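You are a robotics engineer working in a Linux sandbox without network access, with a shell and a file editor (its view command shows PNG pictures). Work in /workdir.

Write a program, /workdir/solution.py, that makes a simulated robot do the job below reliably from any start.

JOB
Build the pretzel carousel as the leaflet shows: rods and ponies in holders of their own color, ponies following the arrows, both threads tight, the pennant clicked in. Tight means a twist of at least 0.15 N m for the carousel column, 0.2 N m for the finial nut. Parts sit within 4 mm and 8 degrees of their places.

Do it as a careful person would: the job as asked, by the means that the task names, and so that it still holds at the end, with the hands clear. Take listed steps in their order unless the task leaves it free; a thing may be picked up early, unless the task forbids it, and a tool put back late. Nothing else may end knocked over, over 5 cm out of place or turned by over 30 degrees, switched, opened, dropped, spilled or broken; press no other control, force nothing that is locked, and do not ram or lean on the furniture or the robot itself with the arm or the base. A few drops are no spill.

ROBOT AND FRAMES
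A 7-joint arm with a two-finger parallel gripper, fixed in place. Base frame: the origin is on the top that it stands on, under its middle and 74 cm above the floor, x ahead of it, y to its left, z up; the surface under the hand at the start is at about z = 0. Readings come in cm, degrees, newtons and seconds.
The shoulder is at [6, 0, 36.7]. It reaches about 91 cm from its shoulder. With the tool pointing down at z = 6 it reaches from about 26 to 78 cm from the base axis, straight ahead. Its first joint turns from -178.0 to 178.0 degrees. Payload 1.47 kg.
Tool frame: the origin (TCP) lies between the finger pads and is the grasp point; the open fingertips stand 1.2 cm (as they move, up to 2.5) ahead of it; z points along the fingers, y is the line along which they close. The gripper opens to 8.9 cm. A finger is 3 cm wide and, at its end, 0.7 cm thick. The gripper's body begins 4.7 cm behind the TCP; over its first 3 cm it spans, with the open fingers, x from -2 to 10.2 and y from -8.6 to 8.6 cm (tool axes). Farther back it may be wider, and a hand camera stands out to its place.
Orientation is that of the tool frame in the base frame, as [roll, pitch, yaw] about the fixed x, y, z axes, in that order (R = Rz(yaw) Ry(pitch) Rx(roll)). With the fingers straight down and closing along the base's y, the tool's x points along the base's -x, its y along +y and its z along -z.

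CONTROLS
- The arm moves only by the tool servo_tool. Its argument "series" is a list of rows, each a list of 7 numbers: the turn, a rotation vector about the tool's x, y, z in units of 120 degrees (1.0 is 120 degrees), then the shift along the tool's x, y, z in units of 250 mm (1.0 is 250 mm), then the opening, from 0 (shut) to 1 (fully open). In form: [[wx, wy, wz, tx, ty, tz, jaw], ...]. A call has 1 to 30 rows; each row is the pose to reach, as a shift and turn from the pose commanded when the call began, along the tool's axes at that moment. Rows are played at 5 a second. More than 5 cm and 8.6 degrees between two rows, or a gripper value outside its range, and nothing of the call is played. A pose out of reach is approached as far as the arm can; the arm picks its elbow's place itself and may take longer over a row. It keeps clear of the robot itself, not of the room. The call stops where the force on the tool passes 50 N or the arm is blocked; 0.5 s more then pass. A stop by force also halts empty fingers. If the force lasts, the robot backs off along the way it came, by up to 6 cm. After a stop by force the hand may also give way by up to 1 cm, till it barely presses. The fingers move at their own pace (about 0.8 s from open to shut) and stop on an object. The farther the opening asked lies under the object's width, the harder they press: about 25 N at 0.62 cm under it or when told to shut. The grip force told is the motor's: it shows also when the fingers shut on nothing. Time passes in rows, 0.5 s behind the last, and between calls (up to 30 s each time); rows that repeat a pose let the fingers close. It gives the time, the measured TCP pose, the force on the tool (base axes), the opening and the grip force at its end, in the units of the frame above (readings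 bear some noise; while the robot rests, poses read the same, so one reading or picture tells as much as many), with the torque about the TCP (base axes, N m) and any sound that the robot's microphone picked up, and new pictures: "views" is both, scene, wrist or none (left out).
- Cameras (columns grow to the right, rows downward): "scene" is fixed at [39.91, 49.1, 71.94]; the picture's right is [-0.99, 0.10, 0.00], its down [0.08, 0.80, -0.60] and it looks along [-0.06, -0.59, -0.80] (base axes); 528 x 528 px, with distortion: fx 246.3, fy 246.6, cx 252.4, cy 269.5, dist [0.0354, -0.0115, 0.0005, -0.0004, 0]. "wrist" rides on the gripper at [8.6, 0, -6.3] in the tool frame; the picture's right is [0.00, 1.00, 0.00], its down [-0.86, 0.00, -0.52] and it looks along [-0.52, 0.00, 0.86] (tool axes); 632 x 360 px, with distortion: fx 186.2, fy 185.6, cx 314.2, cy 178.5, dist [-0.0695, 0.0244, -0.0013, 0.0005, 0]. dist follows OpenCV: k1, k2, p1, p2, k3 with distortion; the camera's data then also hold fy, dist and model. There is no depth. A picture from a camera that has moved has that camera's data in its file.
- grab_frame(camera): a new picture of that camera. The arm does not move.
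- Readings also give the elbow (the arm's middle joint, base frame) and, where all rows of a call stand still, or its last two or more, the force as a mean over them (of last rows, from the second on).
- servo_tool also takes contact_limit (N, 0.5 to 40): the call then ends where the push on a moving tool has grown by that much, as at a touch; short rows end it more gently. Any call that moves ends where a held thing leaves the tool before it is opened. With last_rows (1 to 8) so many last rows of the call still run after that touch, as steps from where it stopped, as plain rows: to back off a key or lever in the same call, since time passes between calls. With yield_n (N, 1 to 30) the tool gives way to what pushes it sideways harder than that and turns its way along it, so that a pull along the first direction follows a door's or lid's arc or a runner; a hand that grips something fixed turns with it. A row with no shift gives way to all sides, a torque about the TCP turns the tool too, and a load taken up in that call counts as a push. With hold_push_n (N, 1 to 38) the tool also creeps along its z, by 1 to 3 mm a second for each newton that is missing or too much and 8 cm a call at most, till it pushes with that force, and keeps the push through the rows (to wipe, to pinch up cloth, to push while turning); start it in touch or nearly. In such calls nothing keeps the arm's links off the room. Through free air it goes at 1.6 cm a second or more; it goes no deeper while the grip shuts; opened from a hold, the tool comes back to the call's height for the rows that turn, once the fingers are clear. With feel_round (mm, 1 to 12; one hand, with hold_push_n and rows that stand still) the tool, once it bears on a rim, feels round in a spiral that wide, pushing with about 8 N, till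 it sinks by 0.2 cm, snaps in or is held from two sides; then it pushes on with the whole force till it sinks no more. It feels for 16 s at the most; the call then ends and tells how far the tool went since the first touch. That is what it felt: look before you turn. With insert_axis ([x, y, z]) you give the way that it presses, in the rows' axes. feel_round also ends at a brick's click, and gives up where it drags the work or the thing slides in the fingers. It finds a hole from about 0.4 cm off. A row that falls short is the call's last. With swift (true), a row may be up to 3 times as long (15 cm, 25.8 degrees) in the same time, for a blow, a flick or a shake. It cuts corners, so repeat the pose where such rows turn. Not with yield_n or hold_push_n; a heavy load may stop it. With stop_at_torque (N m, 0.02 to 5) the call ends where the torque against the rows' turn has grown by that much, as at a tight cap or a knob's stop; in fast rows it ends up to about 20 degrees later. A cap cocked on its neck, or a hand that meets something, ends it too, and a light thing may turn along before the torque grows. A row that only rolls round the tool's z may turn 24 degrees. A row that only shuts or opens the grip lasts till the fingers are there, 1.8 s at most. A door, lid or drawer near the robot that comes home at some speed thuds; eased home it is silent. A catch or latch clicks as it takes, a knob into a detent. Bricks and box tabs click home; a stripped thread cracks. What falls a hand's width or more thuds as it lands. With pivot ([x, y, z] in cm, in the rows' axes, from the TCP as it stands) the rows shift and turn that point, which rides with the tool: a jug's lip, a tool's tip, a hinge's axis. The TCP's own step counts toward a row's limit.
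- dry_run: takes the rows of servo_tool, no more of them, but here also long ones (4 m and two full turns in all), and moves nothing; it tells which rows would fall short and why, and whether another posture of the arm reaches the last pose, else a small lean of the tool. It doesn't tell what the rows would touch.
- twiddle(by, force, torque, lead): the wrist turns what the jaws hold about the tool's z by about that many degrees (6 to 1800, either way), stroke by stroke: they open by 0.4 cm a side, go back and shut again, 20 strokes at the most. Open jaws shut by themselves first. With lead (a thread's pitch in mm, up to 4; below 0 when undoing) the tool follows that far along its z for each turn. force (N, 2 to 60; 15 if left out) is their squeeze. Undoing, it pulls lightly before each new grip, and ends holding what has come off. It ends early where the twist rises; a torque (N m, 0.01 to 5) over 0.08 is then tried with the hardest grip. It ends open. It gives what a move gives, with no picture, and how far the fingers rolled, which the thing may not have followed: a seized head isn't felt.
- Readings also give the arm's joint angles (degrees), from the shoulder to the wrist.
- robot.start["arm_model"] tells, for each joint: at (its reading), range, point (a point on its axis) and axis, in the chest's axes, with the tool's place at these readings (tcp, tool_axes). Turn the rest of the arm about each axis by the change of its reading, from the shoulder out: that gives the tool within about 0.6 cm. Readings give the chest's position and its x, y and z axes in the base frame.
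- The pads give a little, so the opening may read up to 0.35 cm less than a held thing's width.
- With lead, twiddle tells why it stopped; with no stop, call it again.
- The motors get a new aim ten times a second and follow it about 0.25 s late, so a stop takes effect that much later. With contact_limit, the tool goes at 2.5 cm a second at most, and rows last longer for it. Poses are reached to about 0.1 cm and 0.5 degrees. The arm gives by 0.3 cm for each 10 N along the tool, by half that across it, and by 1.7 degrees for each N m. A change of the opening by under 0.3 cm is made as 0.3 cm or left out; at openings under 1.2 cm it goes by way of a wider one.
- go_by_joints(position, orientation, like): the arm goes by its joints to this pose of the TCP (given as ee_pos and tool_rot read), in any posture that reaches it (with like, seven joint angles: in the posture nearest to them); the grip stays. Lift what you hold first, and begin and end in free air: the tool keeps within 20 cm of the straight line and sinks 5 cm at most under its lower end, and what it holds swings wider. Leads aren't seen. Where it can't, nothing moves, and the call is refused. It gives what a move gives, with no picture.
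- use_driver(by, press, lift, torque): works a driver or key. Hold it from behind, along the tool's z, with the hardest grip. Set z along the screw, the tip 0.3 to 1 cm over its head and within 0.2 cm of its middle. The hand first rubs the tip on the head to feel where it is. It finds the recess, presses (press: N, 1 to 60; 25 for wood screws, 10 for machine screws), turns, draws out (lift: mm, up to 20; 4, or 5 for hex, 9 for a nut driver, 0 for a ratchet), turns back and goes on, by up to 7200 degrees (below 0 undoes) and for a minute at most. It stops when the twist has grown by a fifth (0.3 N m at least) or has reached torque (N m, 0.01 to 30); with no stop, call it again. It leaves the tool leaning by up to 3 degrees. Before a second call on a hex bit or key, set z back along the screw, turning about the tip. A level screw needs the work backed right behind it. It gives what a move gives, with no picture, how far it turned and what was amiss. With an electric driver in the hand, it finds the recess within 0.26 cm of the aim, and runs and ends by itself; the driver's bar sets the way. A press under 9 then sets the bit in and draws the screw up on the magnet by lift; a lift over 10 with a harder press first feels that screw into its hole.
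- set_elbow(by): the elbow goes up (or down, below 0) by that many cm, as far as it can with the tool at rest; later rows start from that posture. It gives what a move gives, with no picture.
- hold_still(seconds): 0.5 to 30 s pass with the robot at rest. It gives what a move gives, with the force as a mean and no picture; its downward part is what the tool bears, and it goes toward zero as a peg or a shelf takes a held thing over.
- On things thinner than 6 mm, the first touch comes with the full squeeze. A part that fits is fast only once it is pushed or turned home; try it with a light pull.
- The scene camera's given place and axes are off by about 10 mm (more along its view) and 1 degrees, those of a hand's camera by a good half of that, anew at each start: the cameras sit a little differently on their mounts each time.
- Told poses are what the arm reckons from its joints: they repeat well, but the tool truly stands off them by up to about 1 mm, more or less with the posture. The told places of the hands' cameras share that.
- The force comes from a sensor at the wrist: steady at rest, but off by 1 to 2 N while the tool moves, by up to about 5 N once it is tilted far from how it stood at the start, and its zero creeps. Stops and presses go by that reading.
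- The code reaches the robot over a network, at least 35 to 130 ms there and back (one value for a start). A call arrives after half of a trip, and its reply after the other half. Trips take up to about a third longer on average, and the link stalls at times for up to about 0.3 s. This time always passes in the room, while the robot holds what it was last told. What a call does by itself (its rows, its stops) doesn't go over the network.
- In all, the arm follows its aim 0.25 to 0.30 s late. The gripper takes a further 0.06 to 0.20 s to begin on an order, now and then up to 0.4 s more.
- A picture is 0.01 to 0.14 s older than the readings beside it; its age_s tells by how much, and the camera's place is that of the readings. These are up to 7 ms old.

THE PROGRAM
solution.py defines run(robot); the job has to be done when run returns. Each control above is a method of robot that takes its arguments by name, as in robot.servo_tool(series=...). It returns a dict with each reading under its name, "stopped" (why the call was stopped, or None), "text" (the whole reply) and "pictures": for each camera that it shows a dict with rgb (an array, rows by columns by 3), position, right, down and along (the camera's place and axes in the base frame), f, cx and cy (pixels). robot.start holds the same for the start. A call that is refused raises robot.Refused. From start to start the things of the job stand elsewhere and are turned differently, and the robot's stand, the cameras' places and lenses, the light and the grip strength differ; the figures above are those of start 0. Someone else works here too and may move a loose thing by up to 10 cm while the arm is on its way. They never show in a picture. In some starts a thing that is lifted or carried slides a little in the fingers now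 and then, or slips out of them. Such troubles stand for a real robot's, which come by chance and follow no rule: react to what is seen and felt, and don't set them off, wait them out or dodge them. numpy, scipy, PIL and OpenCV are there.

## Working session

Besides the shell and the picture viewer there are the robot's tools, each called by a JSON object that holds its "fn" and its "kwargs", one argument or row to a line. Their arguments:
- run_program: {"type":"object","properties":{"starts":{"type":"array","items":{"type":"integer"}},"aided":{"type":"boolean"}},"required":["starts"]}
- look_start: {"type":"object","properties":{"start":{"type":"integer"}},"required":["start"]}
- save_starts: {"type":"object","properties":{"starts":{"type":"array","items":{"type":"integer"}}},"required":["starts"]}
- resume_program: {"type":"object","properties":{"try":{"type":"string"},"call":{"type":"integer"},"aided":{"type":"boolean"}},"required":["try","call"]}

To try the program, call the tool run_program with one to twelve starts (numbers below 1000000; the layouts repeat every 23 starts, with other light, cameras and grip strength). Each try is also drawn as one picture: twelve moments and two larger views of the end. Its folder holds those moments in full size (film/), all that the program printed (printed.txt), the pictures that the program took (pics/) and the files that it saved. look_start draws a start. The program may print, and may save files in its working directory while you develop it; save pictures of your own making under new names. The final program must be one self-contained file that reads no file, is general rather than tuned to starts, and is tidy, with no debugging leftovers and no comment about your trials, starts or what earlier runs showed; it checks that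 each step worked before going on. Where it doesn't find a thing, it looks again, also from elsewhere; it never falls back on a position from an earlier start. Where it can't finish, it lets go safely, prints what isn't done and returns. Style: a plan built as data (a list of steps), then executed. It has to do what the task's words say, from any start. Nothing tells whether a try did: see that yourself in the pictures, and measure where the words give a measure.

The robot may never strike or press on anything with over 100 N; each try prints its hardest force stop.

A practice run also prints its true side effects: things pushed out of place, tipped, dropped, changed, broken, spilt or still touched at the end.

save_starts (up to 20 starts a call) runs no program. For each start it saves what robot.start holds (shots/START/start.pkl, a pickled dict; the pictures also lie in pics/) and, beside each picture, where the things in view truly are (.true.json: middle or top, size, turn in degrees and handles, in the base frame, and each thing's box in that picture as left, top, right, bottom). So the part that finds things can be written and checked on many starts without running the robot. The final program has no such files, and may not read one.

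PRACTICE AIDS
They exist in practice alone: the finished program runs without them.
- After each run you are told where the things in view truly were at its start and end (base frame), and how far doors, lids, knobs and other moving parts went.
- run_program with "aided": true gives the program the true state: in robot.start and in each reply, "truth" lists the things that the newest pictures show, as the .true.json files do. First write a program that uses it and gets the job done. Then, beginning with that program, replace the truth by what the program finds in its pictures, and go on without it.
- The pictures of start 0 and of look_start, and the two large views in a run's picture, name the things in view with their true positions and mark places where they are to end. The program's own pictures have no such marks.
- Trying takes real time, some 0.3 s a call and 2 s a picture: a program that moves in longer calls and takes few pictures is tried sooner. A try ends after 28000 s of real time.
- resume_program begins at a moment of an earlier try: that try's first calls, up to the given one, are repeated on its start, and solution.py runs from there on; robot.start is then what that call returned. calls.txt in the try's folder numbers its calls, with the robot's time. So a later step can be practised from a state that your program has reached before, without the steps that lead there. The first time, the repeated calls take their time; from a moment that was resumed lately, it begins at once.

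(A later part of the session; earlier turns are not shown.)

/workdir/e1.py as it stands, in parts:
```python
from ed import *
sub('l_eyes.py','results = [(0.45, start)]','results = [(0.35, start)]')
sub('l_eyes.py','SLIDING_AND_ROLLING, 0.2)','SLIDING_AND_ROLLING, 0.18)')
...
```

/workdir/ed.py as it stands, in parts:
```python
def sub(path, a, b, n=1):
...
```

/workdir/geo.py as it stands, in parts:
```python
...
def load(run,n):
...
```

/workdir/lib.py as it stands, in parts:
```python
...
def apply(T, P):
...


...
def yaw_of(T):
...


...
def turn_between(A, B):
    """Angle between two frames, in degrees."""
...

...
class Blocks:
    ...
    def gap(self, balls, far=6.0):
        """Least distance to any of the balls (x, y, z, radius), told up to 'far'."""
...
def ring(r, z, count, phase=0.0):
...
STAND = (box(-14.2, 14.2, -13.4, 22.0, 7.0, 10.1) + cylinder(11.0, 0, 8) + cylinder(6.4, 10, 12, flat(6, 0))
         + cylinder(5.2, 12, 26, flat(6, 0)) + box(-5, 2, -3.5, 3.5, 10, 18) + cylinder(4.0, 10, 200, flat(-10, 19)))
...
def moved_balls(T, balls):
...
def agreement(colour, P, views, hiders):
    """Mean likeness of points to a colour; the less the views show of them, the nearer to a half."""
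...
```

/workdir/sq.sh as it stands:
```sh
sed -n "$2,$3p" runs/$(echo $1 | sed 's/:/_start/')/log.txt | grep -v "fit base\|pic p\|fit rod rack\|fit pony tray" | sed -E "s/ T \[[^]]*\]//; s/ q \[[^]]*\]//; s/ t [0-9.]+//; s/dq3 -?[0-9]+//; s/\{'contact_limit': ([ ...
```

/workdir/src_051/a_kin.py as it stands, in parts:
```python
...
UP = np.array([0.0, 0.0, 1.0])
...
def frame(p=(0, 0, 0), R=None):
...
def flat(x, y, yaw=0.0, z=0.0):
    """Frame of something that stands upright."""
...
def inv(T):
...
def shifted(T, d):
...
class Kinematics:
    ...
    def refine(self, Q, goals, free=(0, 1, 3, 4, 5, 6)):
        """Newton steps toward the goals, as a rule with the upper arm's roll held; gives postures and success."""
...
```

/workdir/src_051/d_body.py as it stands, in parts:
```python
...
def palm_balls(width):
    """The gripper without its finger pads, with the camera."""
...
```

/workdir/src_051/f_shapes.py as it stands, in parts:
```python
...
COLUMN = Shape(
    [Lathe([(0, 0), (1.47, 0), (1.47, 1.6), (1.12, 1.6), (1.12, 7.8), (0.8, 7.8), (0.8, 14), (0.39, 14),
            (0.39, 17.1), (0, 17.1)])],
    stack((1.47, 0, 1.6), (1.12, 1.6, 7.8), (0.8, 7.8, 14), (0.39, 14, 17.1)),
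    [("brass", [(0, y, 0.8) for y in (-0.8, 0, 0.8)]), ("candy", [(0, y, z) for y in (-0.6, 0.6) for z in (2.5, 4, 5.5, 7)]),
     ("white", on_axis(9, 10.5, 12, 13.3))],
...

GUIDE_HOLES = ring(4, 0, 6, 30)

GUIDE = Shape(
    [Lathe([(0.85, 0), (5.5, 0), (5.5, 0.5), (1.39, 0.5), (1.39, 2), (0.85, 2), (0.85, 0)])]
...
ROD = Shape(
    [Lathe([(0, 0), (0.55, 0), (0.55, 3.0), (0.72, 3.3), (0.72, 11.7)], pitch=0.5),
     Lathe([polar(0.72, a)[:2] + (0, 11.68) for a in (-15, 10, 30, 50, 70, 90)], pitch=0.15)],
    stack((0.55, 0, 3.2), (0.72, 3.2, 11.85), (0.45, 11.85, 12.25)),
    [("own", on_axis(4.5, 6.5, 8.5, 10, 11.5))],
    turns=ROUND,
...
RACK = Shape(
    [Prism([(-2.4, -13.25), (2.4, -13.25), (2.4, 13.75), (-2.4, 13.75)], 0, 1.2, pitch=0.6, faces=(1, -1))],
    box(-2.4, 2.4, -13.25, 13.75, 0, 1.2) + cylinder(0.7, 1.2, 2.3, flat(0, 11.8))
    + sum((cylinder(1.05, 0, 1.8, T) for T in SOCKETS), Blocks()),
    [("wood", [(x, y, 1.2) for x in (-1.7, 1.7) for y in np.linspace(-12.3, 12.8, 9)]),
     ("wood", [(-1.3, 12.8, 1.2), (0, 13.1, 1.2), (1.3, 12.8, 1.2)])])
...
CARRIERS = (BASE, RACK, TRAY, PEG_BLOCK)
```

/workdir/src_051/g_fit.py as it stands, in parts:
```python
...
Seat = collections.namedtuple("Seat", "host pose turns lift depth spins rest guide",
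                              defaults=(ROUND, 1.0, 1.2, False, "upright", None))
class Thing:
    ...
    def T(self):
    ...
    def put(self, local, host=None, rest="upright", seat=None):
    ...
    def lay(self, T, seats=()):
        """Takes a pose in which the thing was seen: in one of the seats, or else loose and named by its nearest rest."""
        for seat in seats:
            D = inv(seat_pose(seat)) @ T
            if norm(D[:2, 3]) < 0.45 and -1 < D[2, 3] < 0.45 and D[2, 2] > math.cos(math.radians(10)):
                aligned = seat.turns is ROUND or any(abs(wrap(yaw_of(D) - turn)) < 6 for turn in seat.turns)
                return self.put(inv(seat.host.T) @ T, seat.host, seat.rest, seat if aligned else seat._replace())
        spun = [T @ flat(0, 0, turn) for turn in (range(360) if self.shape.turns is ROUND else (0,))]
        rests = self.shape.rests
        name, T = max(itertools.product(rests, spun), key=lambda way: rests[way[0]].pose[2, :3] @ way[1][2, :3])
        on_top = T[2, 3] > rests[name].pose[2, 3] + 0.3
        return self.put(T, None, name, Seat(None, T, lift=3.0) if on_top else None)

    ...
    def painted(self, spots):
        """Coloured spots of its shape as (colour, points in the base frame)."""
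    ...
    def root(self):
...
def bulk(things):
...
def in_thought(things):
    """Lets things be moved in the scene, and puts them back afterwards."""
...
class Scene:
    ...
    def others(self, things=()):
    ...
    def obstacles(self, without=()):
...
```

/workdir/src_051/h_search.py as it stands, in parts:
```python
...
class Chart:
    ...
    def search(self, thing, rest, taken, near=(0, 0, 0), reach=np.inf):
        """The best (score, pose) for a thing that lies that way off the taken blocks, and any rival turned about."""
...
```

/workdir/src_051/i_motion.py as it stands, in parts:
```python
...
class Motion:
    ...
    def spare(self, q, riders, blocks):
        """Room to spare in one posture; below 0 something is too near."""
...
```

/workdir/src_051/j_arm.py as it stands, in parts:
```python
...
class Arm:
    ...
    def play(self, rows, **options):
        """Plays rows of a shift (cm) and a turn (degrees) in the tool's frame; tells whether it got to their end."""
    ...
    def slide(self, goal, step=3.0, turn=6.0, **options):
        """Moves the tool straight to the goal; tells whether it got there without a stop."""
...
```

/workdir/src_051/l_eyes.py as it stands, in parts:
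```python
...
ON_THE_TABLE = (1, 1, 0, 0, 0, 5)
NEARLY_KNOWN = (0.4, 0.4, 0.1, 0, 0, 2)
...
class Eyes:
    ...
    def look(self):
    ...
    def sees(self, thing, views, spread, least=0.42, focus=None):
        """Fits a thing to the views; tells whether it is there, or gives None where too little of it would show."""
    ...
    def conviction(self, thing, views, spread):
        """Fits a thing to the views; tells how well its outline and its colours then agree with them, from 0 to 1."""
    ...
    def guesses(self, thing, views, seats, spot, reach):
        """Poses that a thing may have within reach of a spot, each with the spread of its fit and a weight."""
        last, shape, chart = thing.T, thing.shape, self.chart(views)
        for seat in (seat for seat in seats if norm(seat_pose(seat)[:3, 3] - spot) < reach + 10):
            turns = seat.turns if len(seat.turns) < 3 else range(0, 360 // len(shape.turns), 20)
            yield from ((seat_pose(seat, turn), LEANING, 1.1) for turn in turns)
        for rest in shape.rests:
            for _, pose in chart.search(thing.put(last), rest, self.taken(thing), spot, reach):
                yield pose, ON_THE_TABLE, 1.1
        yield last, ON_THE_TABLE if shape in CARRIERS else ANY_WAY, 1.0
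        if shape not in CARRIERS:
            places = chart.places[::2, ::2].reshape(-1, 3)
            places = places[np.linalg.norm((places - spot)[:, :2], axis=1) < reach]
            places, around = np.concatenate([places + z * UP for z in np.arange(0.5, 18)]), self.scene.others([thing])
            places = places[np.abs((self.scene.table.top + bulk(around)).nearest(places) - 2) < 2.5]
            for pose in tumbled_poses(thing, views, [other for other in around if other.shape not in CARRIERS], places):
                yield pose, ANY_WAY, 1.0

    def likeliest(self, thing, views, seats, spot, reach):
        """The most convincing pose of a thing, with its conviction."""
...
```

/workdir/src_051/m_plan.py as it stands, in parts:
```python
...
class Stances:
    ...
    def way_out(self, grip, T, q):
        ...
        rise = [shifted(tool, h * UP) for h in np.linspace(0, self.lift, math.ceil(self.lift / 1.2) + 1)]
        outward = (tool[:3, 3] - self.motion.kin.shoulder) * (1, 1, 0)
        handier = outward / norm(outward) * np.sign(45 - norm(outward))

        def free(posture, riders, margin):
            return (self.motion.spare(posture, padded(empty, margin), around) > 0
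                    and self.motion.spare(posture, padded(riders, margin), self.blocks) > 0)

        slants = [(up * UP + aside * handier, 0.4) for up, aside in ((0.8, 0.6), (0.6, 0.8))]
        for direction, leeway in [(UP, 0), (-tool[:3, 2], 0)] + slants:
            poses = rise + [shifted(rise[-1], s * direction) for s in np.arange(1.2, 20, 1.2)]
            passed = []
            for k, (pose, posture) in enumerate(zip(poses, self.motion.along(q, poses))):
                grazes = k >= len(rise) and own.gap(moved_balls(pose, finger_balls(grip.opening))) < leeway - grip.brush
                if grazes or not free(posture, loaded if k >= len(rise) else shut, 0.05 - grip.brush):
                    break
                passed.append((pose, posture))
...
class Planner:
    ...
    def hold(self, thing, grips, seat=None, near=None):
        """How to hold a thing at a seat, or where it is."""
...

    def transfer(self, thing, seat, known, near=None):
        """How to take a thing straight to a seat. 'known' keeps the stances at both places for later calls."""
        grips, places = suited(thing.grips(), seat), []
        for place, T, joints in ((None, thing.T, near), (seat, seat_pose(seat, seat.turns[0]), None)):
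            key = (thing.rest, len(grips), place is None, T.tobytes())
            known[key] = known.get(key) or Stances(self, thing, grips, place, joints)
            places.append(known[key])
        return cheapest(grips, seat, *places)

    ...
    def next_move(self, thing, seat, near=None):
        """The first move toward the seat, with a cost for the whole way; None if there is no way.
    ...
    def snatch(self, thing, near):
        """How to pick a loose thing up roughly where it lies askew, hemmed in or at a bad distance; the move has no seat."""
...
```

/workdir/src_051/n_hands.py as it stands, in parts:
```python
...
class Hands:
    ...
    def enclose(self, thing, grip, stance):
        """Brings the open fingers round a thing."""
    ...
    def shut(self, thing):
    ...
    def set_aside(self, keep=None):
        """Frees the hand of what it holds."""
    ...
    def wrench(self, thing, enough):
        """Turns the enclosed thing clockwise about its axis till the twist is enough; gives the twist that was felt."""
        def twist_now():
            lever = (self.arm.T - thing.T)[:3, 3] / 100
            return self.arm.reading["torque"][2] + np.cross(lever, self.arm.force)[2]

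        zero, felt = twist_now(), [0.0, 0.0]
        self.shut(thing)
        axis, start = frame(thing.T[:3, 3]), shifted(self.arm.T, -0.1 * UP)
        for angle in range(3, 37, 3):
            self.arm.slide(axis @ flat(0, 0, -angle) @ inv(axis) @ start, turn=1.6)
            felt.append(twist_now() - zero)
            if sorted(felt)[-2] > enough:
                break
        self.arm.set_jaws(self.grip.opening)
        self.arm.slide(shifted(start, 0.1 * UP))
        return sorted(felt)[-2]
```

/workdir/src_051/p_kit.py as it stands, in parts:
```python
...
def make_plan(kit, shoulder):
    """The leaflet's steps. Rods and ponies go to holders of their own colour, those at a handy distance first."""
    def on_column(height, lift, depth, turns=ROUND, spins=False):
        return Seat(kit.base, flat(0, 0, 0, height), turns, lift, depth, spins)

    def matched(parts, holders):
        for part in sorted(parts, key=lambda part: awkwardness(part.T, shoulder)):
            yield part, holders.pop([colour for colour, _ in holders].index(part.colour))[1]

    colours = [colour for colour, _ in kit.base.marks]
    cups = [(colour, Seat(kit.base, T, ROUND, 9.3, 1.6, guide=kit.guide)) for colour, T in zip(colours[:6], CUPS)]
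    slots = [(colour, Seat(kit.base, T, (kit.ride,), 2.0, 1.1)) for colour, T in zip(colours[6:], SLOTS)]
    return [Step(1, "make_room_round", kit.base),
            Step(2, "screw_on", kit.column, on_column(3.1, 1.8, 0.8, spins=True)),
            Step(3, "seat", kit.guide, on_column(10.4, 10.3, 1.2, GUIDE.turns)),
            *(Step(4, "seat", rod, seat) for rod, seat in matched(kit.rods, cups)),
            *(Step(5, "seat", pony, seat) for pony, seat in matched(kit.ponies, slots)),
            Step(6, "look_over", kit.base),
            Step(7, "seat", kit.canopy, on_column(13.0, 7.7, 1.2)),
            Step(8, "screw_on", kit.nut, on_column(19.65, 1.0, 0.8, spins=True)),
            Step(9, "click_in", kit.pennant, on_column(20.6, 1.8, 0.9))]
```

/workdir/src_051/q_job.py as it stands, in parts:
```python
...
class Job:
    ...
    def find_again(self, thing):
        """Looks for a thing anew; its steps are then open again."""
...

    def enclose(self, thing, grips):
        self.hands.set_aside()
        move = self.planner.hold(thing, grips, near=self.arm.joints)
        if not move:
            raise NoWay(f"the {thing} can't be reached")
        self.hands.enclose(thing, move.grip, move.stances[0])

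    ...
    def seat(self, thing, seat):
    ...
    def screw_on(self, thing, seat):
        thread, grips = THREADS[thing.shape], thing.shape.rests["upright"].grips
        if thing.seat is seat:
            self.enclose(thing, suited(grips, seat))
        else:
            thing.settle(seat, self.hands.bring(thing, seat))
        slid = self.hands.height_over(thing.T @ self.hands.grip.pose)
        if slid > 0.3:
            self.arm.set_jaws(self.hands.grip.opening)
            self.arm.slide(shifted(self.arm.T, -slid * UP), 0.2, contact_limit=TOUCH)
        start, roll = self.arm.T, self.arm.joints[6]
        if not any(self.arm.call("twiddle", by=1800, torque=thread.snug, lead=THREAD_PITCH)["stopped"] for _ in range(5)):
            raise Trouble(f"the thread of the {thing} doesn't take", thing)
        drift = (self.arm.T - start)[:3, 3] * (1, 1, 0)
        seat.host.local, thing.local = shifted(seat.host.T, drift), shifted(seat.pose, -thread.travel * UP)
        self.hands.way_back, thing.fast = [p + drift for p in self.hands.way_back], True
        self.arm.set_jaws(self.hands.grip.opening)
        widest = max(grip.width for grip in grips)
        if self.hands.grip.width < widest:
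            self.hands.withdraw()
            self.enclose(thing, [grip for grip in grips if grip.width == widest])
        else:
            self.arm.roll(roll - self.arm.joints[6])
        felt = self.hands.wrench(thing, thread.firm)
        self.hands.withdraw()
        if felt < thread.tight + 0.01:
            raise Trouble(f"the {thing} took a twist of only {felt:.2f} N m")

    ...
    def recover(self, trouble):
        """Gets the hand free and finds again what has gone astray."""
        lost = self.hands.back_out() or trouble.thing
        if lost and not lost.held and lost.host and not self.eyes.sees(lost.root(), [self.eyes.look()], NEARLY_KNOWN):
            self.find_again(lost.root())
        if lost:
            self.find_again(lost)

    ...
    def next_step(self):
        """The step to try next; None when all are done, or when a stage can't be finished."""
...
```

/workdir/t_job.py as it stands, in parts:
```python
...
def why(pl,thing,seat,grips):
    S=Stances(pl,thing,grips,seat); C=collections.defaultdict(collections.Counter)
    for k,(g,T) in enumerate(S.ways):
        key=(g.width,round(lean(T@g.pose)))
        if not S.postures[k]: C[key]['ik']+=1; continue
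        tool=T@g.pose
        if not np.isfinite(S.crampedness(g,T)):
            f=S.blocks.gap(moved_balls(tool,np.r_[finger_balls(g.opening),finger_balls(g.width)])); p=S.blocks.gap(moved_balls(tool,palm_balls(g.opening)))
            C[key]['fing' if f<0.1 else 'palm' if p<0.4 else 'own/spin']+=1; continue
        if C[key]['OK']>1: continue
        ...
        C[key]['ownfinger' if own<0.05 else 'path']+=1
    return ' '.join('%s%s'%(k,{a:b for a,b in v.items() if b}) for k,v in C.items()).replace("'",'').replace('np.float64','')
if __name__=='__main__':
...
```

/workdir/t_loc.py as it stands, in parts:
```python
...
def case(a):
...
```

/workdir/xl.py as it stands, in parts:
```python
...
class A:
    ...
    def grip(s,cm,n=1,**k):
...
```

View /workdir/v/a.png

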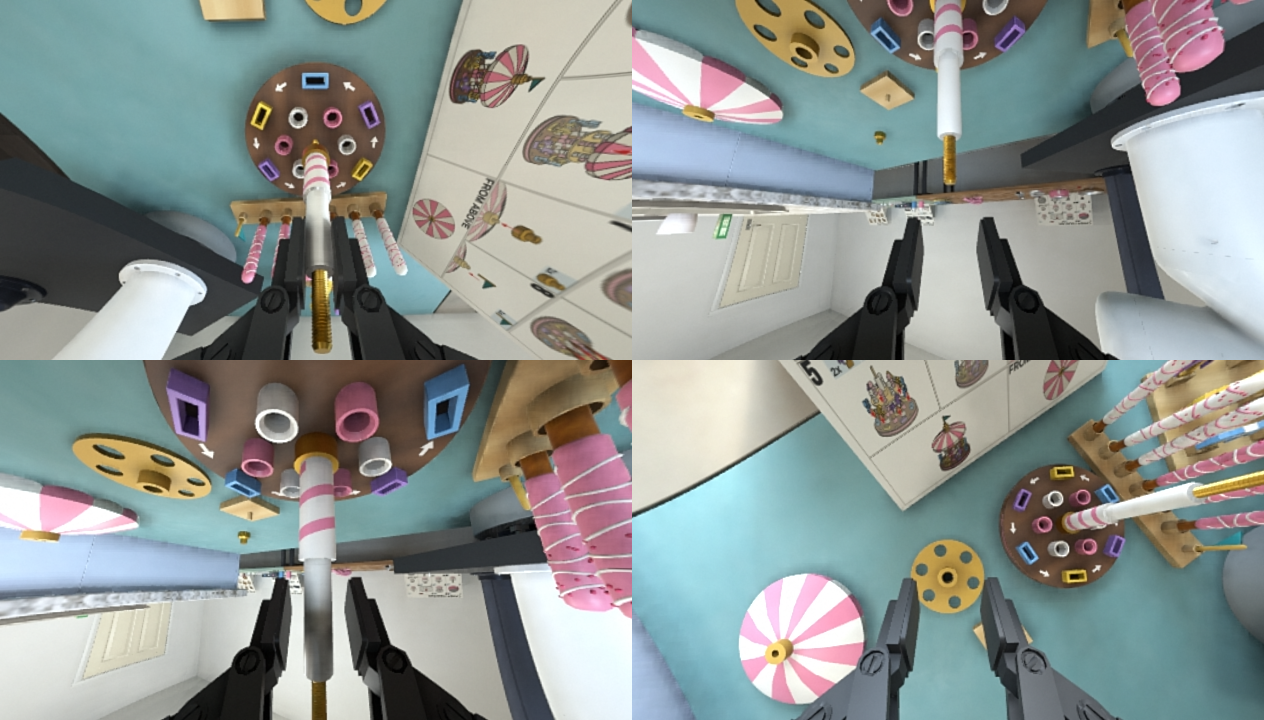

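```bash
cd /workdir && sh sq.sh 051:2318 475 556 | cut -c1-140
```

```text
354 n1 d0.00 [36.72,-6.64,28.59] [179.9,15.4,-135.2] F [0.4,0.3,-0.1] w 2.63
355 go_by dq 1 [22.77,-7.31,29.0] [-179.8,30.2,-42.4] F [1.2,0.3,-0.3] w 2.63
 fit pink rod n56 m0.50 [-0.15 -0.21 -0. ] [ 0. 0. -0.] | err [-1.21 0.76] z0 1.2/1.2 tilt 0
357 c7.0 n5 d11.10 [22.6,-7.44,17.88] [-179.9,30.2,-42.5] F [0.9,0.6,0.2] w 2.63
 fit pink rod n51 m0.55 [ 0.23 -0.12 -0.01] [-0. 0. 0.] | err [-0.98 0.65] z0 1.2/1.2 tilt 0
359 c7.0 n2 d0.94 [22.87,-7.62,17.03] [-179.9,30.2,-42.5] F [0.8,0.4,0.2] w 2.63
360 c4.0 n8 d2.60 [22.93,-7.64,14.43] [-179.9,30.2,-42.5] F [0.8,0.9,-0.1] w 2.63
361 n1 d0.00 [22.93,-7.64,14.43] [-179.9,30.2,-42.5] F [1.1,1.0,-0.1] w 1.4
362 n4 d2.60 [22.87,-7.6,17.03] [-179.9,30.2,-42.5] F [1.2,0.6,-0.3] w 1.4
363 n12 d12.00 [22.84,-7.26,29.03] [-179.8,30.2,-42.5] F [0.9,0.8,-0.3] w 1.4
364 go_by dq 0 [36.96,-6.3,41.62] [-167.4,14.2,-28.8] F [0.9,0.7,-0.1] w 1.4
365 go_by dq 5 [42.15,-1.57,28.66] [-179.8,29.9,-15.1] F [0.7,0.2,-0.7] w 1.4
 fit rod guide n141 m0.89 [ 0.12 0. -0.01] [0. 0. 0.3] | err [ 0.02 -0.19] z0 10.4/10.4 tilt 0 dyaw 0.6
367 c7.0 n3 d3.60 [42.1,-1.92,25.11] [-179.9,30.0,-15.1] F [1.0,0.6,-0.5] w 1.4
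 fit rod guide n142 m0.96 [ 0.01 -0. -0.01] [ 0. -0. 0.1] | err [ 0.05 -0.17] z0 10.4/10.4 tilt 0 dyaw 0.6
369 c7.0 n2 d0.03 [42.11,-1.92,25.13] [-179.9,30.0,-15.1] F [0.9,0.6,-0.4] w 1.4
370 c3.0 n30 d7.11 [42.2,-1.91,23.88] [-179.9,29.9,-15.0] F [1.5,0.6,0.6] w 1.4
 ['stopped in row 7: TOUCH']
371 c4.0 n30 d2.89 [42.23,-1.91,23.88] [-179.9,30.0,-15.1] F [1.3,0.7,0.4] w 1.4
 ['stopped in row 4: TOUCH']
 fit rod guide n133 m0.67 [ 0.01 0.06 -0.01] [-0. 0. -1.3] | err [ 0.08 -0.12] z0 10.4/10.0 tilt 4 dyaw -0.8
 fit rod guide n134 m0.69 [ 0.01 0.01 -0.01] [-0. 0. -0.] | err [ 0.09 -0.11] z0 10.4/10.0 tilt 4 dyaw -0.8
374 {'hold_push_n': 5,'feel_round': 4,'insert_axis': [0.5,0.0,0.87]} n3 d0.00 [42.3,-1.95,23.58] [180.0,30.2,-15.6] F [1.1,0.8,5.1] w 1.4
 ['the tool went since the first touch: [0.12,0.01,-0.28]']
375 {'hold_push_n': 5,'feel_round': 4,'insert_axis': [0.5,-0.0,0.86]} n3 d0.00 [42.32,-2.05,23.29] [-179.8,30.0,-15.5] F [1.7,1.1,2.7] w 1.3
 ['the tool went since the first touch: [0.01,-0.11,-0.28]']
376 {'hold_push_n': 5,'feel_round': 4,'insert_axis': [0.5,0.0,0.87]} n3 d0.00 [42.41,-1.97,23.06] [179.9,30.0,-16.5] F [0.6,0.2,5.8] w 1.4
 ['the tool went since the first touch: [0.08,0.08,-0.24]']
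## seat the pink rod: the pink rod doesn't go in [1142s]
377 n3 d1.85 [42.11,-1.78,24.68] [179.9,30.2,-15.4] F [1.0,0.7,-0.6] w 1.4
378 set_e {'by': 6} [42.15,-1.79,24.79] [179.9,30.2,-15.4] F [1.1,0.7,-0.3] w 1.4
 ['out of reach,approached as far as the arm can: row 1']
379 n2 d0.47 [42.23,-1.88,25.2] [-179.9,29.8,-15.3] F [0.8,0.5,0.1] w 1.4
380 n5 d3.60 [42.13,-1.62,28.81] [-179.8,29.8,-15.3] F [1.0,0.7,-0.2] w 1.4
381 go_by dq 7 [49.61,-16.21,36.03] [-174.2,6.8,-90.5] F [0.5,0.4,-0.3] w 1.4
382 go_by dq 2 [41.39,-25.56,17.65] [-179.9,0.1,-160.1] F [0.6,0.3,-0.1] w 1.4
384 go_by dq 1 [42.22,20.11,17.69] [-179.8,0.1,0.2] F [0.5,0.7,-0.3] w 1.4
386 go_by dq 2 [55.29,12.53,17.66] [179.9,0.0,119.9] F [0.4,0.5,-0.2] w 1.4
 locate base 3 conv 0.74 tilt 0 | at [37.8,-2.5,2.1] err [-0.01 -0.13 0.01] tilt 0
## done: make room round the base [1168s]
388 go_by dq 10 [41.97,-1.33,28.75] [179.9,30.3,44.6] F [0.0,0.8,-0.1] w 1.4
 fit rod guide n134 m0.86 [-0.13 0.07 0. ] [ 0. -0. -1.4] | err [ 0.07 -0.09] z0 10.4/10.4 tilt 0 dyaw -0.1
390 c7.0 n3 d3.61 [41.99,-1.66,25.13] [-180.0,30.3,44.7] F [0.5,0.5,0.0] w 1.4
 fit rod guide n132 m0.84 [0.01 0.01 0.01] [-0. 0. 0.5] | err [ 0.08 -0.09] z0 10.4/10.4 tilt 0 dyaw 0.5
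392 c7.0 n2 d0.04 [41.97,-1.55,25.15] [179.9,30.2,44.7] F [0.5,0.7,0.0] w 1.37
393 c3.0 n30 d7.11 [42.04,-1.47,19.72] [180.0,30.2,44.7] F [0.6,0.1,-0.2] w 1.37
 ['stopped in row 25: TOUCH']
394 c4.0 n30 d2.90 [41.99,-1.48,19.69] [180.0,30.3,44.7] F [0.3,0.6,0.0] w 1.37
 ['stopped in row 4: TOUCH']
 fit rod guide n137 m0.78 [0.13 0.02 0. ] [0. 0. 2.2] | err [ 0.02 -0.07] z0 10.4/10.3 tilt 1 dyaw 0.7
 fit rod guide n137 m0.77 [ 0.01 -0.01 0.01] [0. 0. 0.1] | err [ 0.04 -0.06] z0 10.4/10.3 tilt 1 dyaw -0.2
397 {'hold_push_n': 5,'feel_round': 4,'insert_axis': [0.5,-0.0,0.86]} n3 d0.00 [42.01,-1.54,14.69] [-179.6,32.2,44.9] F [-0.6,0.2,0.9] w 1.4
 ['the tool went since the first touch: [0.05,-0.09,-1.83]','stopped in row 3: it sank and bears again,or is held from two sides']
398 n1 d0.00 [42.02,-1.54,14.69] [-179.6,32.2,44.9] F [0.6,0.3,0.1] w 2.6
399 n10 d10.44 [41.93,-1.54,25.13] [-179.6,32.2,44.9] F [0.7,0.4,-0.3] w 2.6
400 n5 d3.61 [41.9,-1.26,28.79] [-179.6,32.2,44.9] F [-0.1,0.6,-0.3] w 2.6
 fit pink rod n34 m0.35 [-0.17 -0.03 0.02] [ 3. -2.3 -0. ] | err [-0.26 -0.07] z0 2.6/2.4 tilt 16
402 go_by dq 1 [38.71,-6.71,26.83] [179.9,0.2,-120.1] F [0.6,0.2,0.0] w 2.6
404 go_by dq 4 [47.53,-1.61,26.82] [179.9,0.1,-0.1] F [0.3,0.9,0.1] w 2.6
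```

```bash
cd /workdir && cat > t_wr.py <<'E'
import glob,re,sys,ast,numpy as np
for f in sorted(glob.glob('runs/%s*/log.txt'%sys.argv[1])):
    L=open(f).read().split('\n'); out=''
    for name in ('column','finial'):
        e=[i for i,l in enumerate(L) if l.startswith('## done: screw on the '+name)]
        if not e: continue
        R=[]
        for l in L[max(0,e[0]-34):e[0]]:
            m=re.search(r'n(\d+) d([\d.]+) .* t [\d.]+ (\[.*?\]) (\[.*?\]) F (\[.*?\]) T (\[.*?\]) w ([\d.]+)',l)
            if m: R.append((int(m[1]),float(m[2]),ast.literal_eval(m[6])[2],float(m[7]),ast.literal_eval(m[4])[1]))
        ones=[i for i,r in enumerate(R) if r[0]==1]; a,b=ones[-2:]
        out+=' | %d z %s : %s : %s'%(R[a][4],' '.join('%d'%round(100*r[2]) for r in R[max(a-2,0):a]),' '.join('%d'%round(100*r[2]) for r in R[a+1:b]),' '.join('%d'%round(100*r[2]) for r in R[b:b+2]))
    print(f[14:-8],out)
E
python3 t_wr.py 051; python3 t_wr.py 047; python3 t_wr.py 042
```

```text
2300  | 44 z -2 -2 : 14 12 16 16 15 18 18 : -5 -5 | 0 z -1 -1 : 11 8 1 20 39 37 : 0 0
2302  | 45 z 0 -1 : 22 23 : -1 -3 | 0 z 1 -1 : 16 31 39 : 1 0
2306  | 45 z -8 -8 : 12 14 15 : -6 -10 | 0 z -2 -2 : 7 25 39 : -2 -2
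2312  | 44 z 1 2 : 24 28 : 2 3 | 0 z 1 0 : 13 8 3 19 37 36 : 1 0
2313  | 44 z -1 -3 : 19 23 23 : 0 -3 | 0 z -1 1 : 27 29 : 2 -1
2314  | 44 z -4 -6 : 6 12 15 12 18 : -1 -6 | 0 z -1 -1 : 11 8 3 26 36 : 0 0
2317  | 45 z -7 -7 : 12 16 21 : -6 -9 | 0 z -1 -2 : 29 33 : -1 -1
2318  | 44 z 6 11 : 24 21 24 22 32 30 27 26 25 19 25 23 : 5 8
2319  | 45 z 9 10 : 34 35 : 10 8 | 0 z 0 1 : 40 34 : 1 1
2322  | 44 z -5 -3 : 12 11 14 15 16 20 : -4 -7 | 0 z 1 1 : 11 26 30 36 : 1 1
1025  | 45 z 1 0 : 22 24 : 4 4 | 0 z 1 1 : 28 42 : 2 2
1026  | 45 z 8 5 : 25 27 28 26 30 28 : 6 4 | -1 z 0 -1 : 28 24 21 15 12 7 -1 21 36 : -1 -1
1029  | 44 z 6 7 : 31 32 : 6 5 | 0 z -2 -2 : 19 15 11 4 17 24 38 : -3 -1
1031  | 44 z -7 -8 : 7 10 12 12 13 17 : -7 -7 | 0 z 0 1 : 27 29 : 0 0
1034  | 44 z 6 6 : 22 23 26 30 31 : 6 8
240  | 45 z 2 2 : 20 21 25 28 : 1 2 | 1 z 3 3 : 29 32 : 3 3
242  | 45 z 0 2 : 22 24 27 : 1 1 | 0 z 1 2 : 12 3 19 31 44 : 1 1
243  | 45 z 5 5 : 26 26 32 31 : 4 7 | 0 z 0 0 : 23 19 15 11 5 21 37 36 : 0 -1
244  | 44 z 2 1 : 21 25 24 : -1 -4 | 0 z -2 -2 : 13 25 34 : -2 -2
245  | 44 z -6 -3 : 11 16 18 : -5 -1 | 0 z 0 0 : 13 29 38 : 0 0
246  | 45 z -1 3 : 18 21 22 25 22 23 : -3 -1 | 0 z -1 -1 : 25 32 : -1 0
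247  | 44 z 3 6 : 21 24 25 28 30 : 4 5 | 0 z 0 2 : 22 22 15 12 3 13 26 25 38 37 : 1 0
248  | 45 z 15 15 : 42 39 : 13 15 | 0 z -1 0 : 7 0 15 24 25 26 34 : -3 -2
249  | 44 z 5 2 : 24 27 : 10 -2 | 0 z 0 0 : 39 31 : 0 0
250  | 45 z -2 -2 : 15 16 22 24 : -2 -2 | 0 z -1 1 : 7 5 28 39 : 0 -1
251  | 45 z -1 1 : 21 21 21 23 19 22 24 22 : 2 -1 | 0 z -1 -1 : 19 15 10 6 3 26 34 : -2 -1
252  | 45 z 6 3 : 20 22 27 28 : 5 5 | 0 z -1 -2 : 9 1 8 25 33 : -1 -1
```

```bash
cd /workdir && cat t_loc.py; cat runs/051_*/log.txt runs/047_*/log.txt | grep -E "fit (white|pink) rod" | grep "z0 1.2/1.2" | sed -E 's/.* m([0-9.]+) .*err \[ *([-0-9.]+) +([-0-9.]+) *\].*/\1 \2 \3/' | python3 -c "
import sys,numpy as np
A=np.array([[float(x) for x in l.split()] for l in sys.stdin]); e=np.hypot(A[:,1],A[:,2])
print(len(A)); print('good',np.percentile(A[e<.5,0],[0,1,5,25,50]).round(2),'bad',np.sort(A[e>=.5,0]))"; sed -n 15,60p src/a_kin.py | grep -n "def " ; grep -n "def refine" -A22 src/a_kin.py
```

```text
import sys; sys.path.insert(0,'/workdir')
import devrun, os
from dv import *
def case(a):
    r,st,n=a.split(':'); d=rdir(r,st)[0]
    eyes,t,seats,spot,reach,nums=devrun.load(d+'/loc%04d.pkl'%int(n))
    return eyes,t,seats,spot,reach,[pview(d+'/p%03d.pkl'%k,eyes.mount) for k in nums]
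def crop(v,p,h=60,size=300,label=''):
    m=v.project(np.array([p]))[0]; k=size/2/h; M=np.array([[k,0,size/2-k*m[0]],[0,k,size/2-k*m[1]]])
    im=cv2.warpAffine(v.rgb.astype(np.uint8)[:,:,::-1],M,(size,size),flags=cv2.INTER_CUBIC); cv2.putText(im,label,(3,14),0,.5,(0,255,255)); return im
if __name__=='__main__':
    p=[float(x) for x in sys.argv[1].split(',')]; ims=[]
    for a in sys.argv[2:]:
        eyes,t,seats,spot,reach,V=case(a); print(a,spot,reach)
        ims+=[crop(v,p,label=a) for v in V]
    sheet(ims,4)
179
good [0.46 0.49 0.56 0.65 0.71] bad [0.23 0.31 0.38 0.41 0.49 0.5  0.55]
3:def frame(p=(0, 0, 0), R=None):
11:def flat(x, y, yaw=0.0, z=0.0):
16:def inv(T):
20:def apply(T, P):
24:def shifted(T, d):
28:def heading(v):
32:def yaw_of(T):
36:def wrap(deg, period=360.0):
40:def polar(r, deg, z=0.0):
44:def norm(v):
117:    def refine(self, Q, goals, free=(0, 1, 3, 4, 5, 6)):
118-        """Newton steps toward the goals, as a rule with the upper arm's roll held; gives postures and success."""
119-        Q = np.array(Q, float)
120-        error = np.zeros(len(Q))
121-        todo = np.arange(len(Q))
122-        for _ in range(25):
123-            L = self.links(Q[todo])
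124-            T = L[:, 6] @ self.tool
125-            G = goals[todo]
126-            e = np.c_[G[:, :3, 3] - T[:, :3, 3],
127-                      20 * Rotation.from_matrix(G[:, :3, :3] @ T[:, :3, :3].transpose(0, 2, 1)).as_rotvec()]
128-            error[todo] = np.linalg.norm(e, axis=1)
129-            left = error[todo] > 0.02
130-            if not left.any():
131-                break
132-            todo, L, T, e = todo[left], L[left], T[left], e[left]
133-            w = (L[..., :3, :3] @ self.axes[..., None])[..., 0]
134-            o = (L[..., :3, :3] @ self.points[..., None])[..., 0] + L[..., :3, 3]
135-            J = np.concatenate([np.cross(w, T[:, None, :3, 3] - o), 20 * w], axis=2)[:, free]
136-            step = np.linalg.solve(J @ J.transpose(0, 2, 1) + 0.5 * np.eye(len(free)), J @ e[..., None])[..., 0]
137-            step *= np.minimum(1, 0.6 / (np.abs(step).max(axis=1, keepdims=True) + 1e-9))
138-            Q[np.ix_(todo, free)] += np.degrees(step)
139-        return Q, error < 0.05
```

```bash
cd /workdir && python3 - <<'E'
from ed import sub, between
sub('m_plan.py','''    def transfer(self, thing, seat, known, near=None):''','''    def sweep(self, thing, tool, q, opening):
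        """The tool's poses as it turns clockwise about a thing's axis, as far as there is room for that."""
        axis, blocks, hand = frame(thing.T[:3, 3]), self.scene.obstacles([thing]), palm_balls(opening)
        poses = [axis @ flat(0, 0, -angle) @ inv(axis) @ tool for angle in range(0, 37, 3)]
        postures, _ = self.motion.kin.refine([q] * len(poses), np.array(poses), range(7))
        room = np.array([self.motion.spare(posture, hand, blocks) for posture in postures])
        return poses[1:np.cumprod(room > min(0.6, room[0] - 0.3)).sum()]

    def hold_to_turn(self, thing, grips, near):
        """How to hold a thing where it is, with as much room as can be had for turning it."""
        def cost(move):
            (tool, _, _), posture, _ = move.stances[0]
            return move.cost - len(self.sweep(thing, tool, posture, move.grip.opening))

        return min(filter(None, (self.hold(thing, [grip], near=near) for grip in grips)), key=cost, default=None)

    def transfer(self, thing, seat, known, near=None):''')
sub('n_hands.py','''        zero, felt = twist_now(), [0.0, 0.0]
        self.shut(thing)
        axis, start = frame(thing.T[:3, 3]), shifted(self.arm.T, -0.1 * UP)
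        for angle in range(3, 37, 3):
            self.arm.slide(axis @ flat(0, 0, -angle) @ inv(axis) @ start, turn=1.6)''','''        def twist_at_rest():
            self.arm.play([np.zeros(6)])
            return twist_now()

        zero, felt = np.mean([twist_at_rest() for _ in range(4)]), [0.0, 0.0]
        self.shut(thing)
        start = shifted(self.arm.T, -0.1 * UP)
        for pose in self.planner.sweep(thing, start, self.arm.joints, self.grip.opening):
            self.arm.slide(pose, turn=1.6)''')
sub('q_job.py','''    def enclose(self, thing, grips):
        self.hands.set_aside()
        move = self.planner.hold(thing, grips, near=self.arm.joints)''','''    def enclose(self, thing, grips, to_turn=False):
        self.hands.set_aside()
        move = (self.planner.hold_to_turn if to_turn else self.planner.hold)(thing, grips, near=self.arm.joints)''')
sub('q_job.py','''if grip.width == widest])''','''if grip.width == widest], to_turn=True)''')
sub('q_job.py','''        if lost and not lost.held and lost.host and not self.eyes.sees(lost.root(), [self.eyes.look()], NEARLY_KNOWN):''','''        if lost and lost.host and not (lost.held or lost.fast):''')
sub('g_fit.py','''        return self.put(T, None, name, Seat(None, T, lift=3.0) if on_top else None)''','''        return self.put(T, None, name, Seat(None, T, lift=self.shape.lift(T)) if on_top else None)''')
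E
grep -n "lift" src/*.py | cut -c1-170
```

```text
src/g_fit.py:3:# A place for a thing: 'turns' are the yaws that fit as well, 'lift' is how far above it the thing is free,
src/g_fit.py:6:Seat = collections.namedtuple("Seat", "host pose turns lift depth spins rest guide",
src/g_fit.py:52:        return self.put(T, None, name, Seat(None, T, lift=self.shape.lift(T)) if on_top else None)
src/m_plan.py:23:        self.lift = (seat or thing.seat or Seat(None, None)).lift
src/m_plan.py:77:        rise = [shifted(tool, h * UP) for h in np.linspace(0, self.lift, math.ceil(self.lift / 1.2) + 1)]
src/n_hands.py:27:        lift, out = (gate - tool)[:3, 3], (clear - gate)[:3, 3]
src/n_hands.py:29:        for offset in (lift + out * np.clip((3.5 - lift[2]) / norm(out), 0, 1), lift):
src/n_hands.py:34:        self.way_back.insert(0, goal[:3, 3] + lift)
src/p_kit.py:41:    def on_column(height, lift, depth, turns=ROUND, spins=False):
src/p_kit.py:42:        return Seat(kit.base, flat(0, 0, 0, height), turns, lift, depth, spins)
```

```bash
cd /workdir && python3 - <<'E'
from ed import sub, between
sub('g_fit.py','''        on_top = T[2, 3] > rests[name].pose[2, 3] + 0.3
        return self.put(T, None, name, Seat(None, T, lift=self.shape.lift(T)) if on_top else None)''','''        on_top, lift = T[2, 3] > rests[name].pose[2, 3] + 0.3, OUT_OF_GUIDE if self.shape is ROD and T[2, 2] > 0.85 else 3.0
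        return self.put(T, None, name, Seat(None, T, lift=lift) if on_top else None)''')
sub('f_shapes.py','''GUIDE_HOLES = ring(4, 0, 6, 30)
''','''GUIDE_HOLES = ring(4, 0, 6, 30)
OUT_OF_GUIDE = 9.3
''')
sub('p_kit.py','ROUND, 9.3, 1.6','ROUND, OUT_OF_GUIDE, 1.6')
sub('m_plan.py','''        rise = [shifted(tool, h * UP) for h''','''        up = T[:3, 2] if self.lift >= OUT_OF_GUIDE else UP
        rise = [shifted(tool, h * up) for h''')
sub('m_plan.py','''        slants = [(up * UP + aside * handier, 0.4) for up, aside in''','''        slants = [(climb * UP + aside * handier, 0.4) for climb, aside in''')
sub('q_job.py','''        if lost and lost.host and not (lost.held or lost.fast):
            self.find_again(lost.root())''','''        if lost and lost.host and not lost.held:
            carrier = lost.root()
            if carrier is not self.kit.base or not self.eyes.sees(carrier, [self.eyes.look()], NEARLY_KNOWN):
                self.find_again(carrier)''')
sub('l_eyes.py','''                yield pose, ON_THE_TABLE, 1.1
''','''                yield pose, ON_THE_TABLE, 0.85 if shape in CARRIERS and turn_between(pose, last) > 90 else 1.1
''')
E
sh mk.sh; cat > t_x.py <<'E'
from t_loc import *
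from lib import *
import time
for c in ('051:2318:168','051:2318:207','051:2318:282'):
  try: eyes,t,seats,spot,reach,V=case(c)
  except Exception as e: print(e); continue
  rack=[x for x in eyes.scene.things if x.shape is RACK][0]
  with in_thought([rack]):
    for pose,spread,w in eyes.guesses(rack,V,[],rack.T[:3,3],20):
        print(c,w,round(eyes.conviction(rack.put(pose),V,spread),2),apply(rack.T,(0,-11.4,0)).round(1),round(yaw_of(rack.T),1))
  conv,T=eyes.likeliest(rack,V,[],rack.T[:3,3],20); rack.lay(T)
  with in_thought([t]):
    R=[]
    for pose,spread,w in eyes.guesses(t,V,seats,spot,reach):
        cv=w*eyes.conviction(t.put(pose),V,spread); hid=STAND+bulk(eyes.scene.others([t]))
        R.append((round(cv,2),apply(t.T,(0,0,6)).round(1).tolist(),[round(float(agreement(col,P,V,hid)),2) for col,P in t.painted(t.shape.body)],round(float(hid.gap(moved_balls(t.T,t.shape.balls))),1)))
    for r in sorted(R)[::-1][:4]: print('   ',t,r)
j=devrun.load('runs/051_start2318/job0421.pkl'); st=[s for s in j.plan if not s.done and s.thing.shape is ROD and s.thing.T[2,3]>2][0]; r=st.thing
r.lay(r.T); print(r.T.round(2),r.seat.lift); t0=time.time()
print(j.planner.next_move(r,st.seat)); m=j.planner.snatch(r,j.arm.joints); print(m and m.cost,time.time()-t0)
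import glob
for f in sorted(glob.glob('runs/051*/job0*.pkl')):
    j=devrun.load(f)
    if j.next_step().thing is not j.kit.guide: continue
    t0=time.time(); g=[g for g in COLUMN.rests['upright'].grips if g.width==2.2]; c=j.kit.column
    out=[]
    for m in j.planner.hold(c,g,near=j.arm.joints),j.planner.hold_to_turn(c,g,j.arm.joints):
        out+=[round(float(m.cost),1),len(j.planner.sweep(c,m.stances[0].path[0],m.stances[0].posture,3.4))]
    print(f,out,round(time.time()-t0,1))
E
python3 t_x.py 2>&1 | sed 's/np.float64//g'
```

```text
051:2318:168 1.1 0.64 [ 35.  -18.3  -0. ] 48.1
051:2318:168 1.0 0.46 [ 36.2 -19.3  -0. ] 48.2
    white rod ((0.79), [35.0, -18.3, 7.3], [0.95, 0.37], -1.2)
    white rod ((0.71), [35.0, -18.3, 7.3], [0.96, 0.34], -1.2)
    white rod ((0.43), [58.7, -7.6, 3.5], [0.5, 0.82], -1.1)
    white rod ((0.41), [58.9, -13.9, 11.8], [0.5, 0.93], -1.6)
051:2318:207 1.1 0.7 [ 34.9 -18.3  -0. ] 47.7
051:2318:207 1.0 0.49 [ 36.6 -19.8  -0. ] 47.7
    white rod ((0.77), [35.0, -18.3, 7.3], [0.96, 0.2], -1.2)
    white rod ((0.37), [45.4, -25.2, 6.9], [0.5, 0.62], -2.9)
    white rod ((0.37), [35.0, -17.7, 5.9], [0.82, 0.95], -1.1)
    white rod ((0.33), [47.3, -27.1, 8.3], [0.5, 0.69], -4.5)
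[Errno 2] No such file or directory: '/workdir/runs/051_start2318/loc0282.pkl'
[[ 0.94 -0.24  0.23 39.92]
 [ 0.2   0.96  0.19 -3.27]
 [-0.27 -0.14  0.95  2.79]
 [ 0.    0.    0.    1.  ]] 9.3
None
0.33250443464751883 0.42757582664489746
runs/051_start2300/job0122.pkl [2.9, 12, 2.9, 12] 3.2
runs/051_start2302/job0114.pkl [3.0, 12, 3.0, 12] 2.9
runs/051_start2306/job0150.pkl [2.9, 12, 2.9, 12] 3.0
runs/051_start2312/job0146.pkl [2.9, 12, 2.9, 12] 3.1
runs/051_start2313/job0090.pkl [2.9, 12, 2.9, 12] 3.3
runs/051_start2314/job0117.pkl [3.0, 12, 3.0, 12] 3.0
runs/051_start2317/job0117.pkl [2.9, 12, 2.9, 12] 2.7
runs/051_start2318/job0128.pkl [3.0, 3, 3.0, 12] 2.9
runs/051_start2319/job0090.pkl [2.9, 10, 2.9, 12] 3.2
runs/051_start2322/job0093.pkl [2.9, 12, 2.9, 12] 2.8
```

```bash
cd /workdir && n=$(grep -n "something is in" runs/051_start2322/log.txt | cut -d: -f1); sed -n "$((n-5)),$((n+3))p" runs/051_start2322/log.txt | cut -c1-210; n=$(grep -n "pennant is not" runs/051_start2317/log.txt | cut -d: -f1); sh sq.sh 051:2317 $((n-6)) $((n+14)) | grep -v go_by; n=$(grep -n "pennant: things" runs/051_start2313/log.txt | cut -d: -f1); sh sq.sh 051:2313 $((n-8)) $((n+1))
```

```text
43 go_by  dq 0 t 87.9 [40.91, 27.07, 21.82] [140.8, -13.4, -26.5] F [0.1, 0.0, -0.6] T [0.01, 0.03, 0.0] w 2.2 q [49, 30, 0, 97, -20, 90, 86]
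44 go_by  dq 1 t 89.9 [43.34, 31.1, 21.5] [-179.8, -77.9, -66.3] F [0.2, 0.4, -0.9] T [-0.04, 0.0, -0.05] w 2.2 q [65, 50, -1, 84, -51, 107, 145]
45 pic p015
46 servo {'contact_limit': 7.0} n5 d11.87 dq3 -0 t 92.2 [43.38, 31.09, 17.52] [-179.8, -78.0, -66.4] F [0.3, 0.4, 0.0] T [-0.01, 0.03, -0.06] w 0.73 q [65, 56, -1, 82, -50, 105, 147]
    ['heard: thud', 'stopped in row 2: the held thing left the tool']
## screw on the column: something is in the way [160s]
47 servo  n1 d0.00 dq3 0 t 93.4 [43.4, 31.11, 17.53] [-179.5, -77.9, -66.7] F [0.2, 0.5, -0.1] T [-0.04, 0.01, -0.05] w 3.39 q [65, 55, -1, 82, -50, 105, 147]
48 servo  n5 d3.94 dq3 -0 t 95.1 [43.37, 31.04, 21.5] [-179.5, -77.9, -66.7] F [0.2, 0.6, 0.2] T [0.0, 0.03, -0.05] w 3.39 q [65, 50, -2, 84, -51, 107, 145]
49 go_by  dq 0 t 97.2 [44.31, 28.27, 26.03] [-179.9, -15.2, -79.8] F [0.2, 0.1, -0.1] T [-0.03, 0.03, 0.0] w 3.39 q [42, 11, 0, 114, -14, 64, 129]
 fit pennant n71 m0.42 [0.03 0.08 0. ] [0. 0. 3.6] 
898 c7.0 n3 d3.10 [23.18,0.05,9.54] [179.8,-8.1,-134.9] F [-1.7,0.3,0.6] w 2.15
 fit pennant n79 m0.42 [-0.23 -0.28 -0.01] [ 0. -0. -0.5] 
## click in the pennant: the pennant is not where it was [2485s]
900 n1 d0.00 [23.17,0.05,9.54] [179.9,-8.1,-134.9] F [-1.6,0.3,0.6] w 3.83
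901 n4 d3.10 [23.19,-0.05,12.65] [179.9,-8.1,-134.9] F [-1.6,0.3,0.5] w 3.83
 locate pennant 3 conv 0.41 tilt 71 
## done: screw on the finial nut [1676s]
588 n1 d0.00 [40.21,28.11,26.97] [179.7,-0.3,131.2] F [0.2,-1.2,-0.5] w 2.2
589 go_by dq 1 [57.63,7.45,19.5] [-179.8,7.2,-11.6] F [-0.1,-1.1,-0.7] w 2.2
 fit pennant n79 m0.49 [0. 0.01 0. ] [ 0. -0. 2.4] 
591 c7.0 n5 d10.30 [57.63,7.54,9.26] [-179.9,6.9,-9.1] F [-0.3,-0.9,-0.7] w 2.2
 fit pennant n73 m0.75 [ 0.15 -0.18 -0.01] [-0. 0. 8.6] 
## click in the pennant: things don't stand as planned [1686s]
593 n1 d0.00 [57.63,7.55,9.25] [-179.9,6.9,-9.1] F [-0.4,-0.8,-0.7] w 3.92
```

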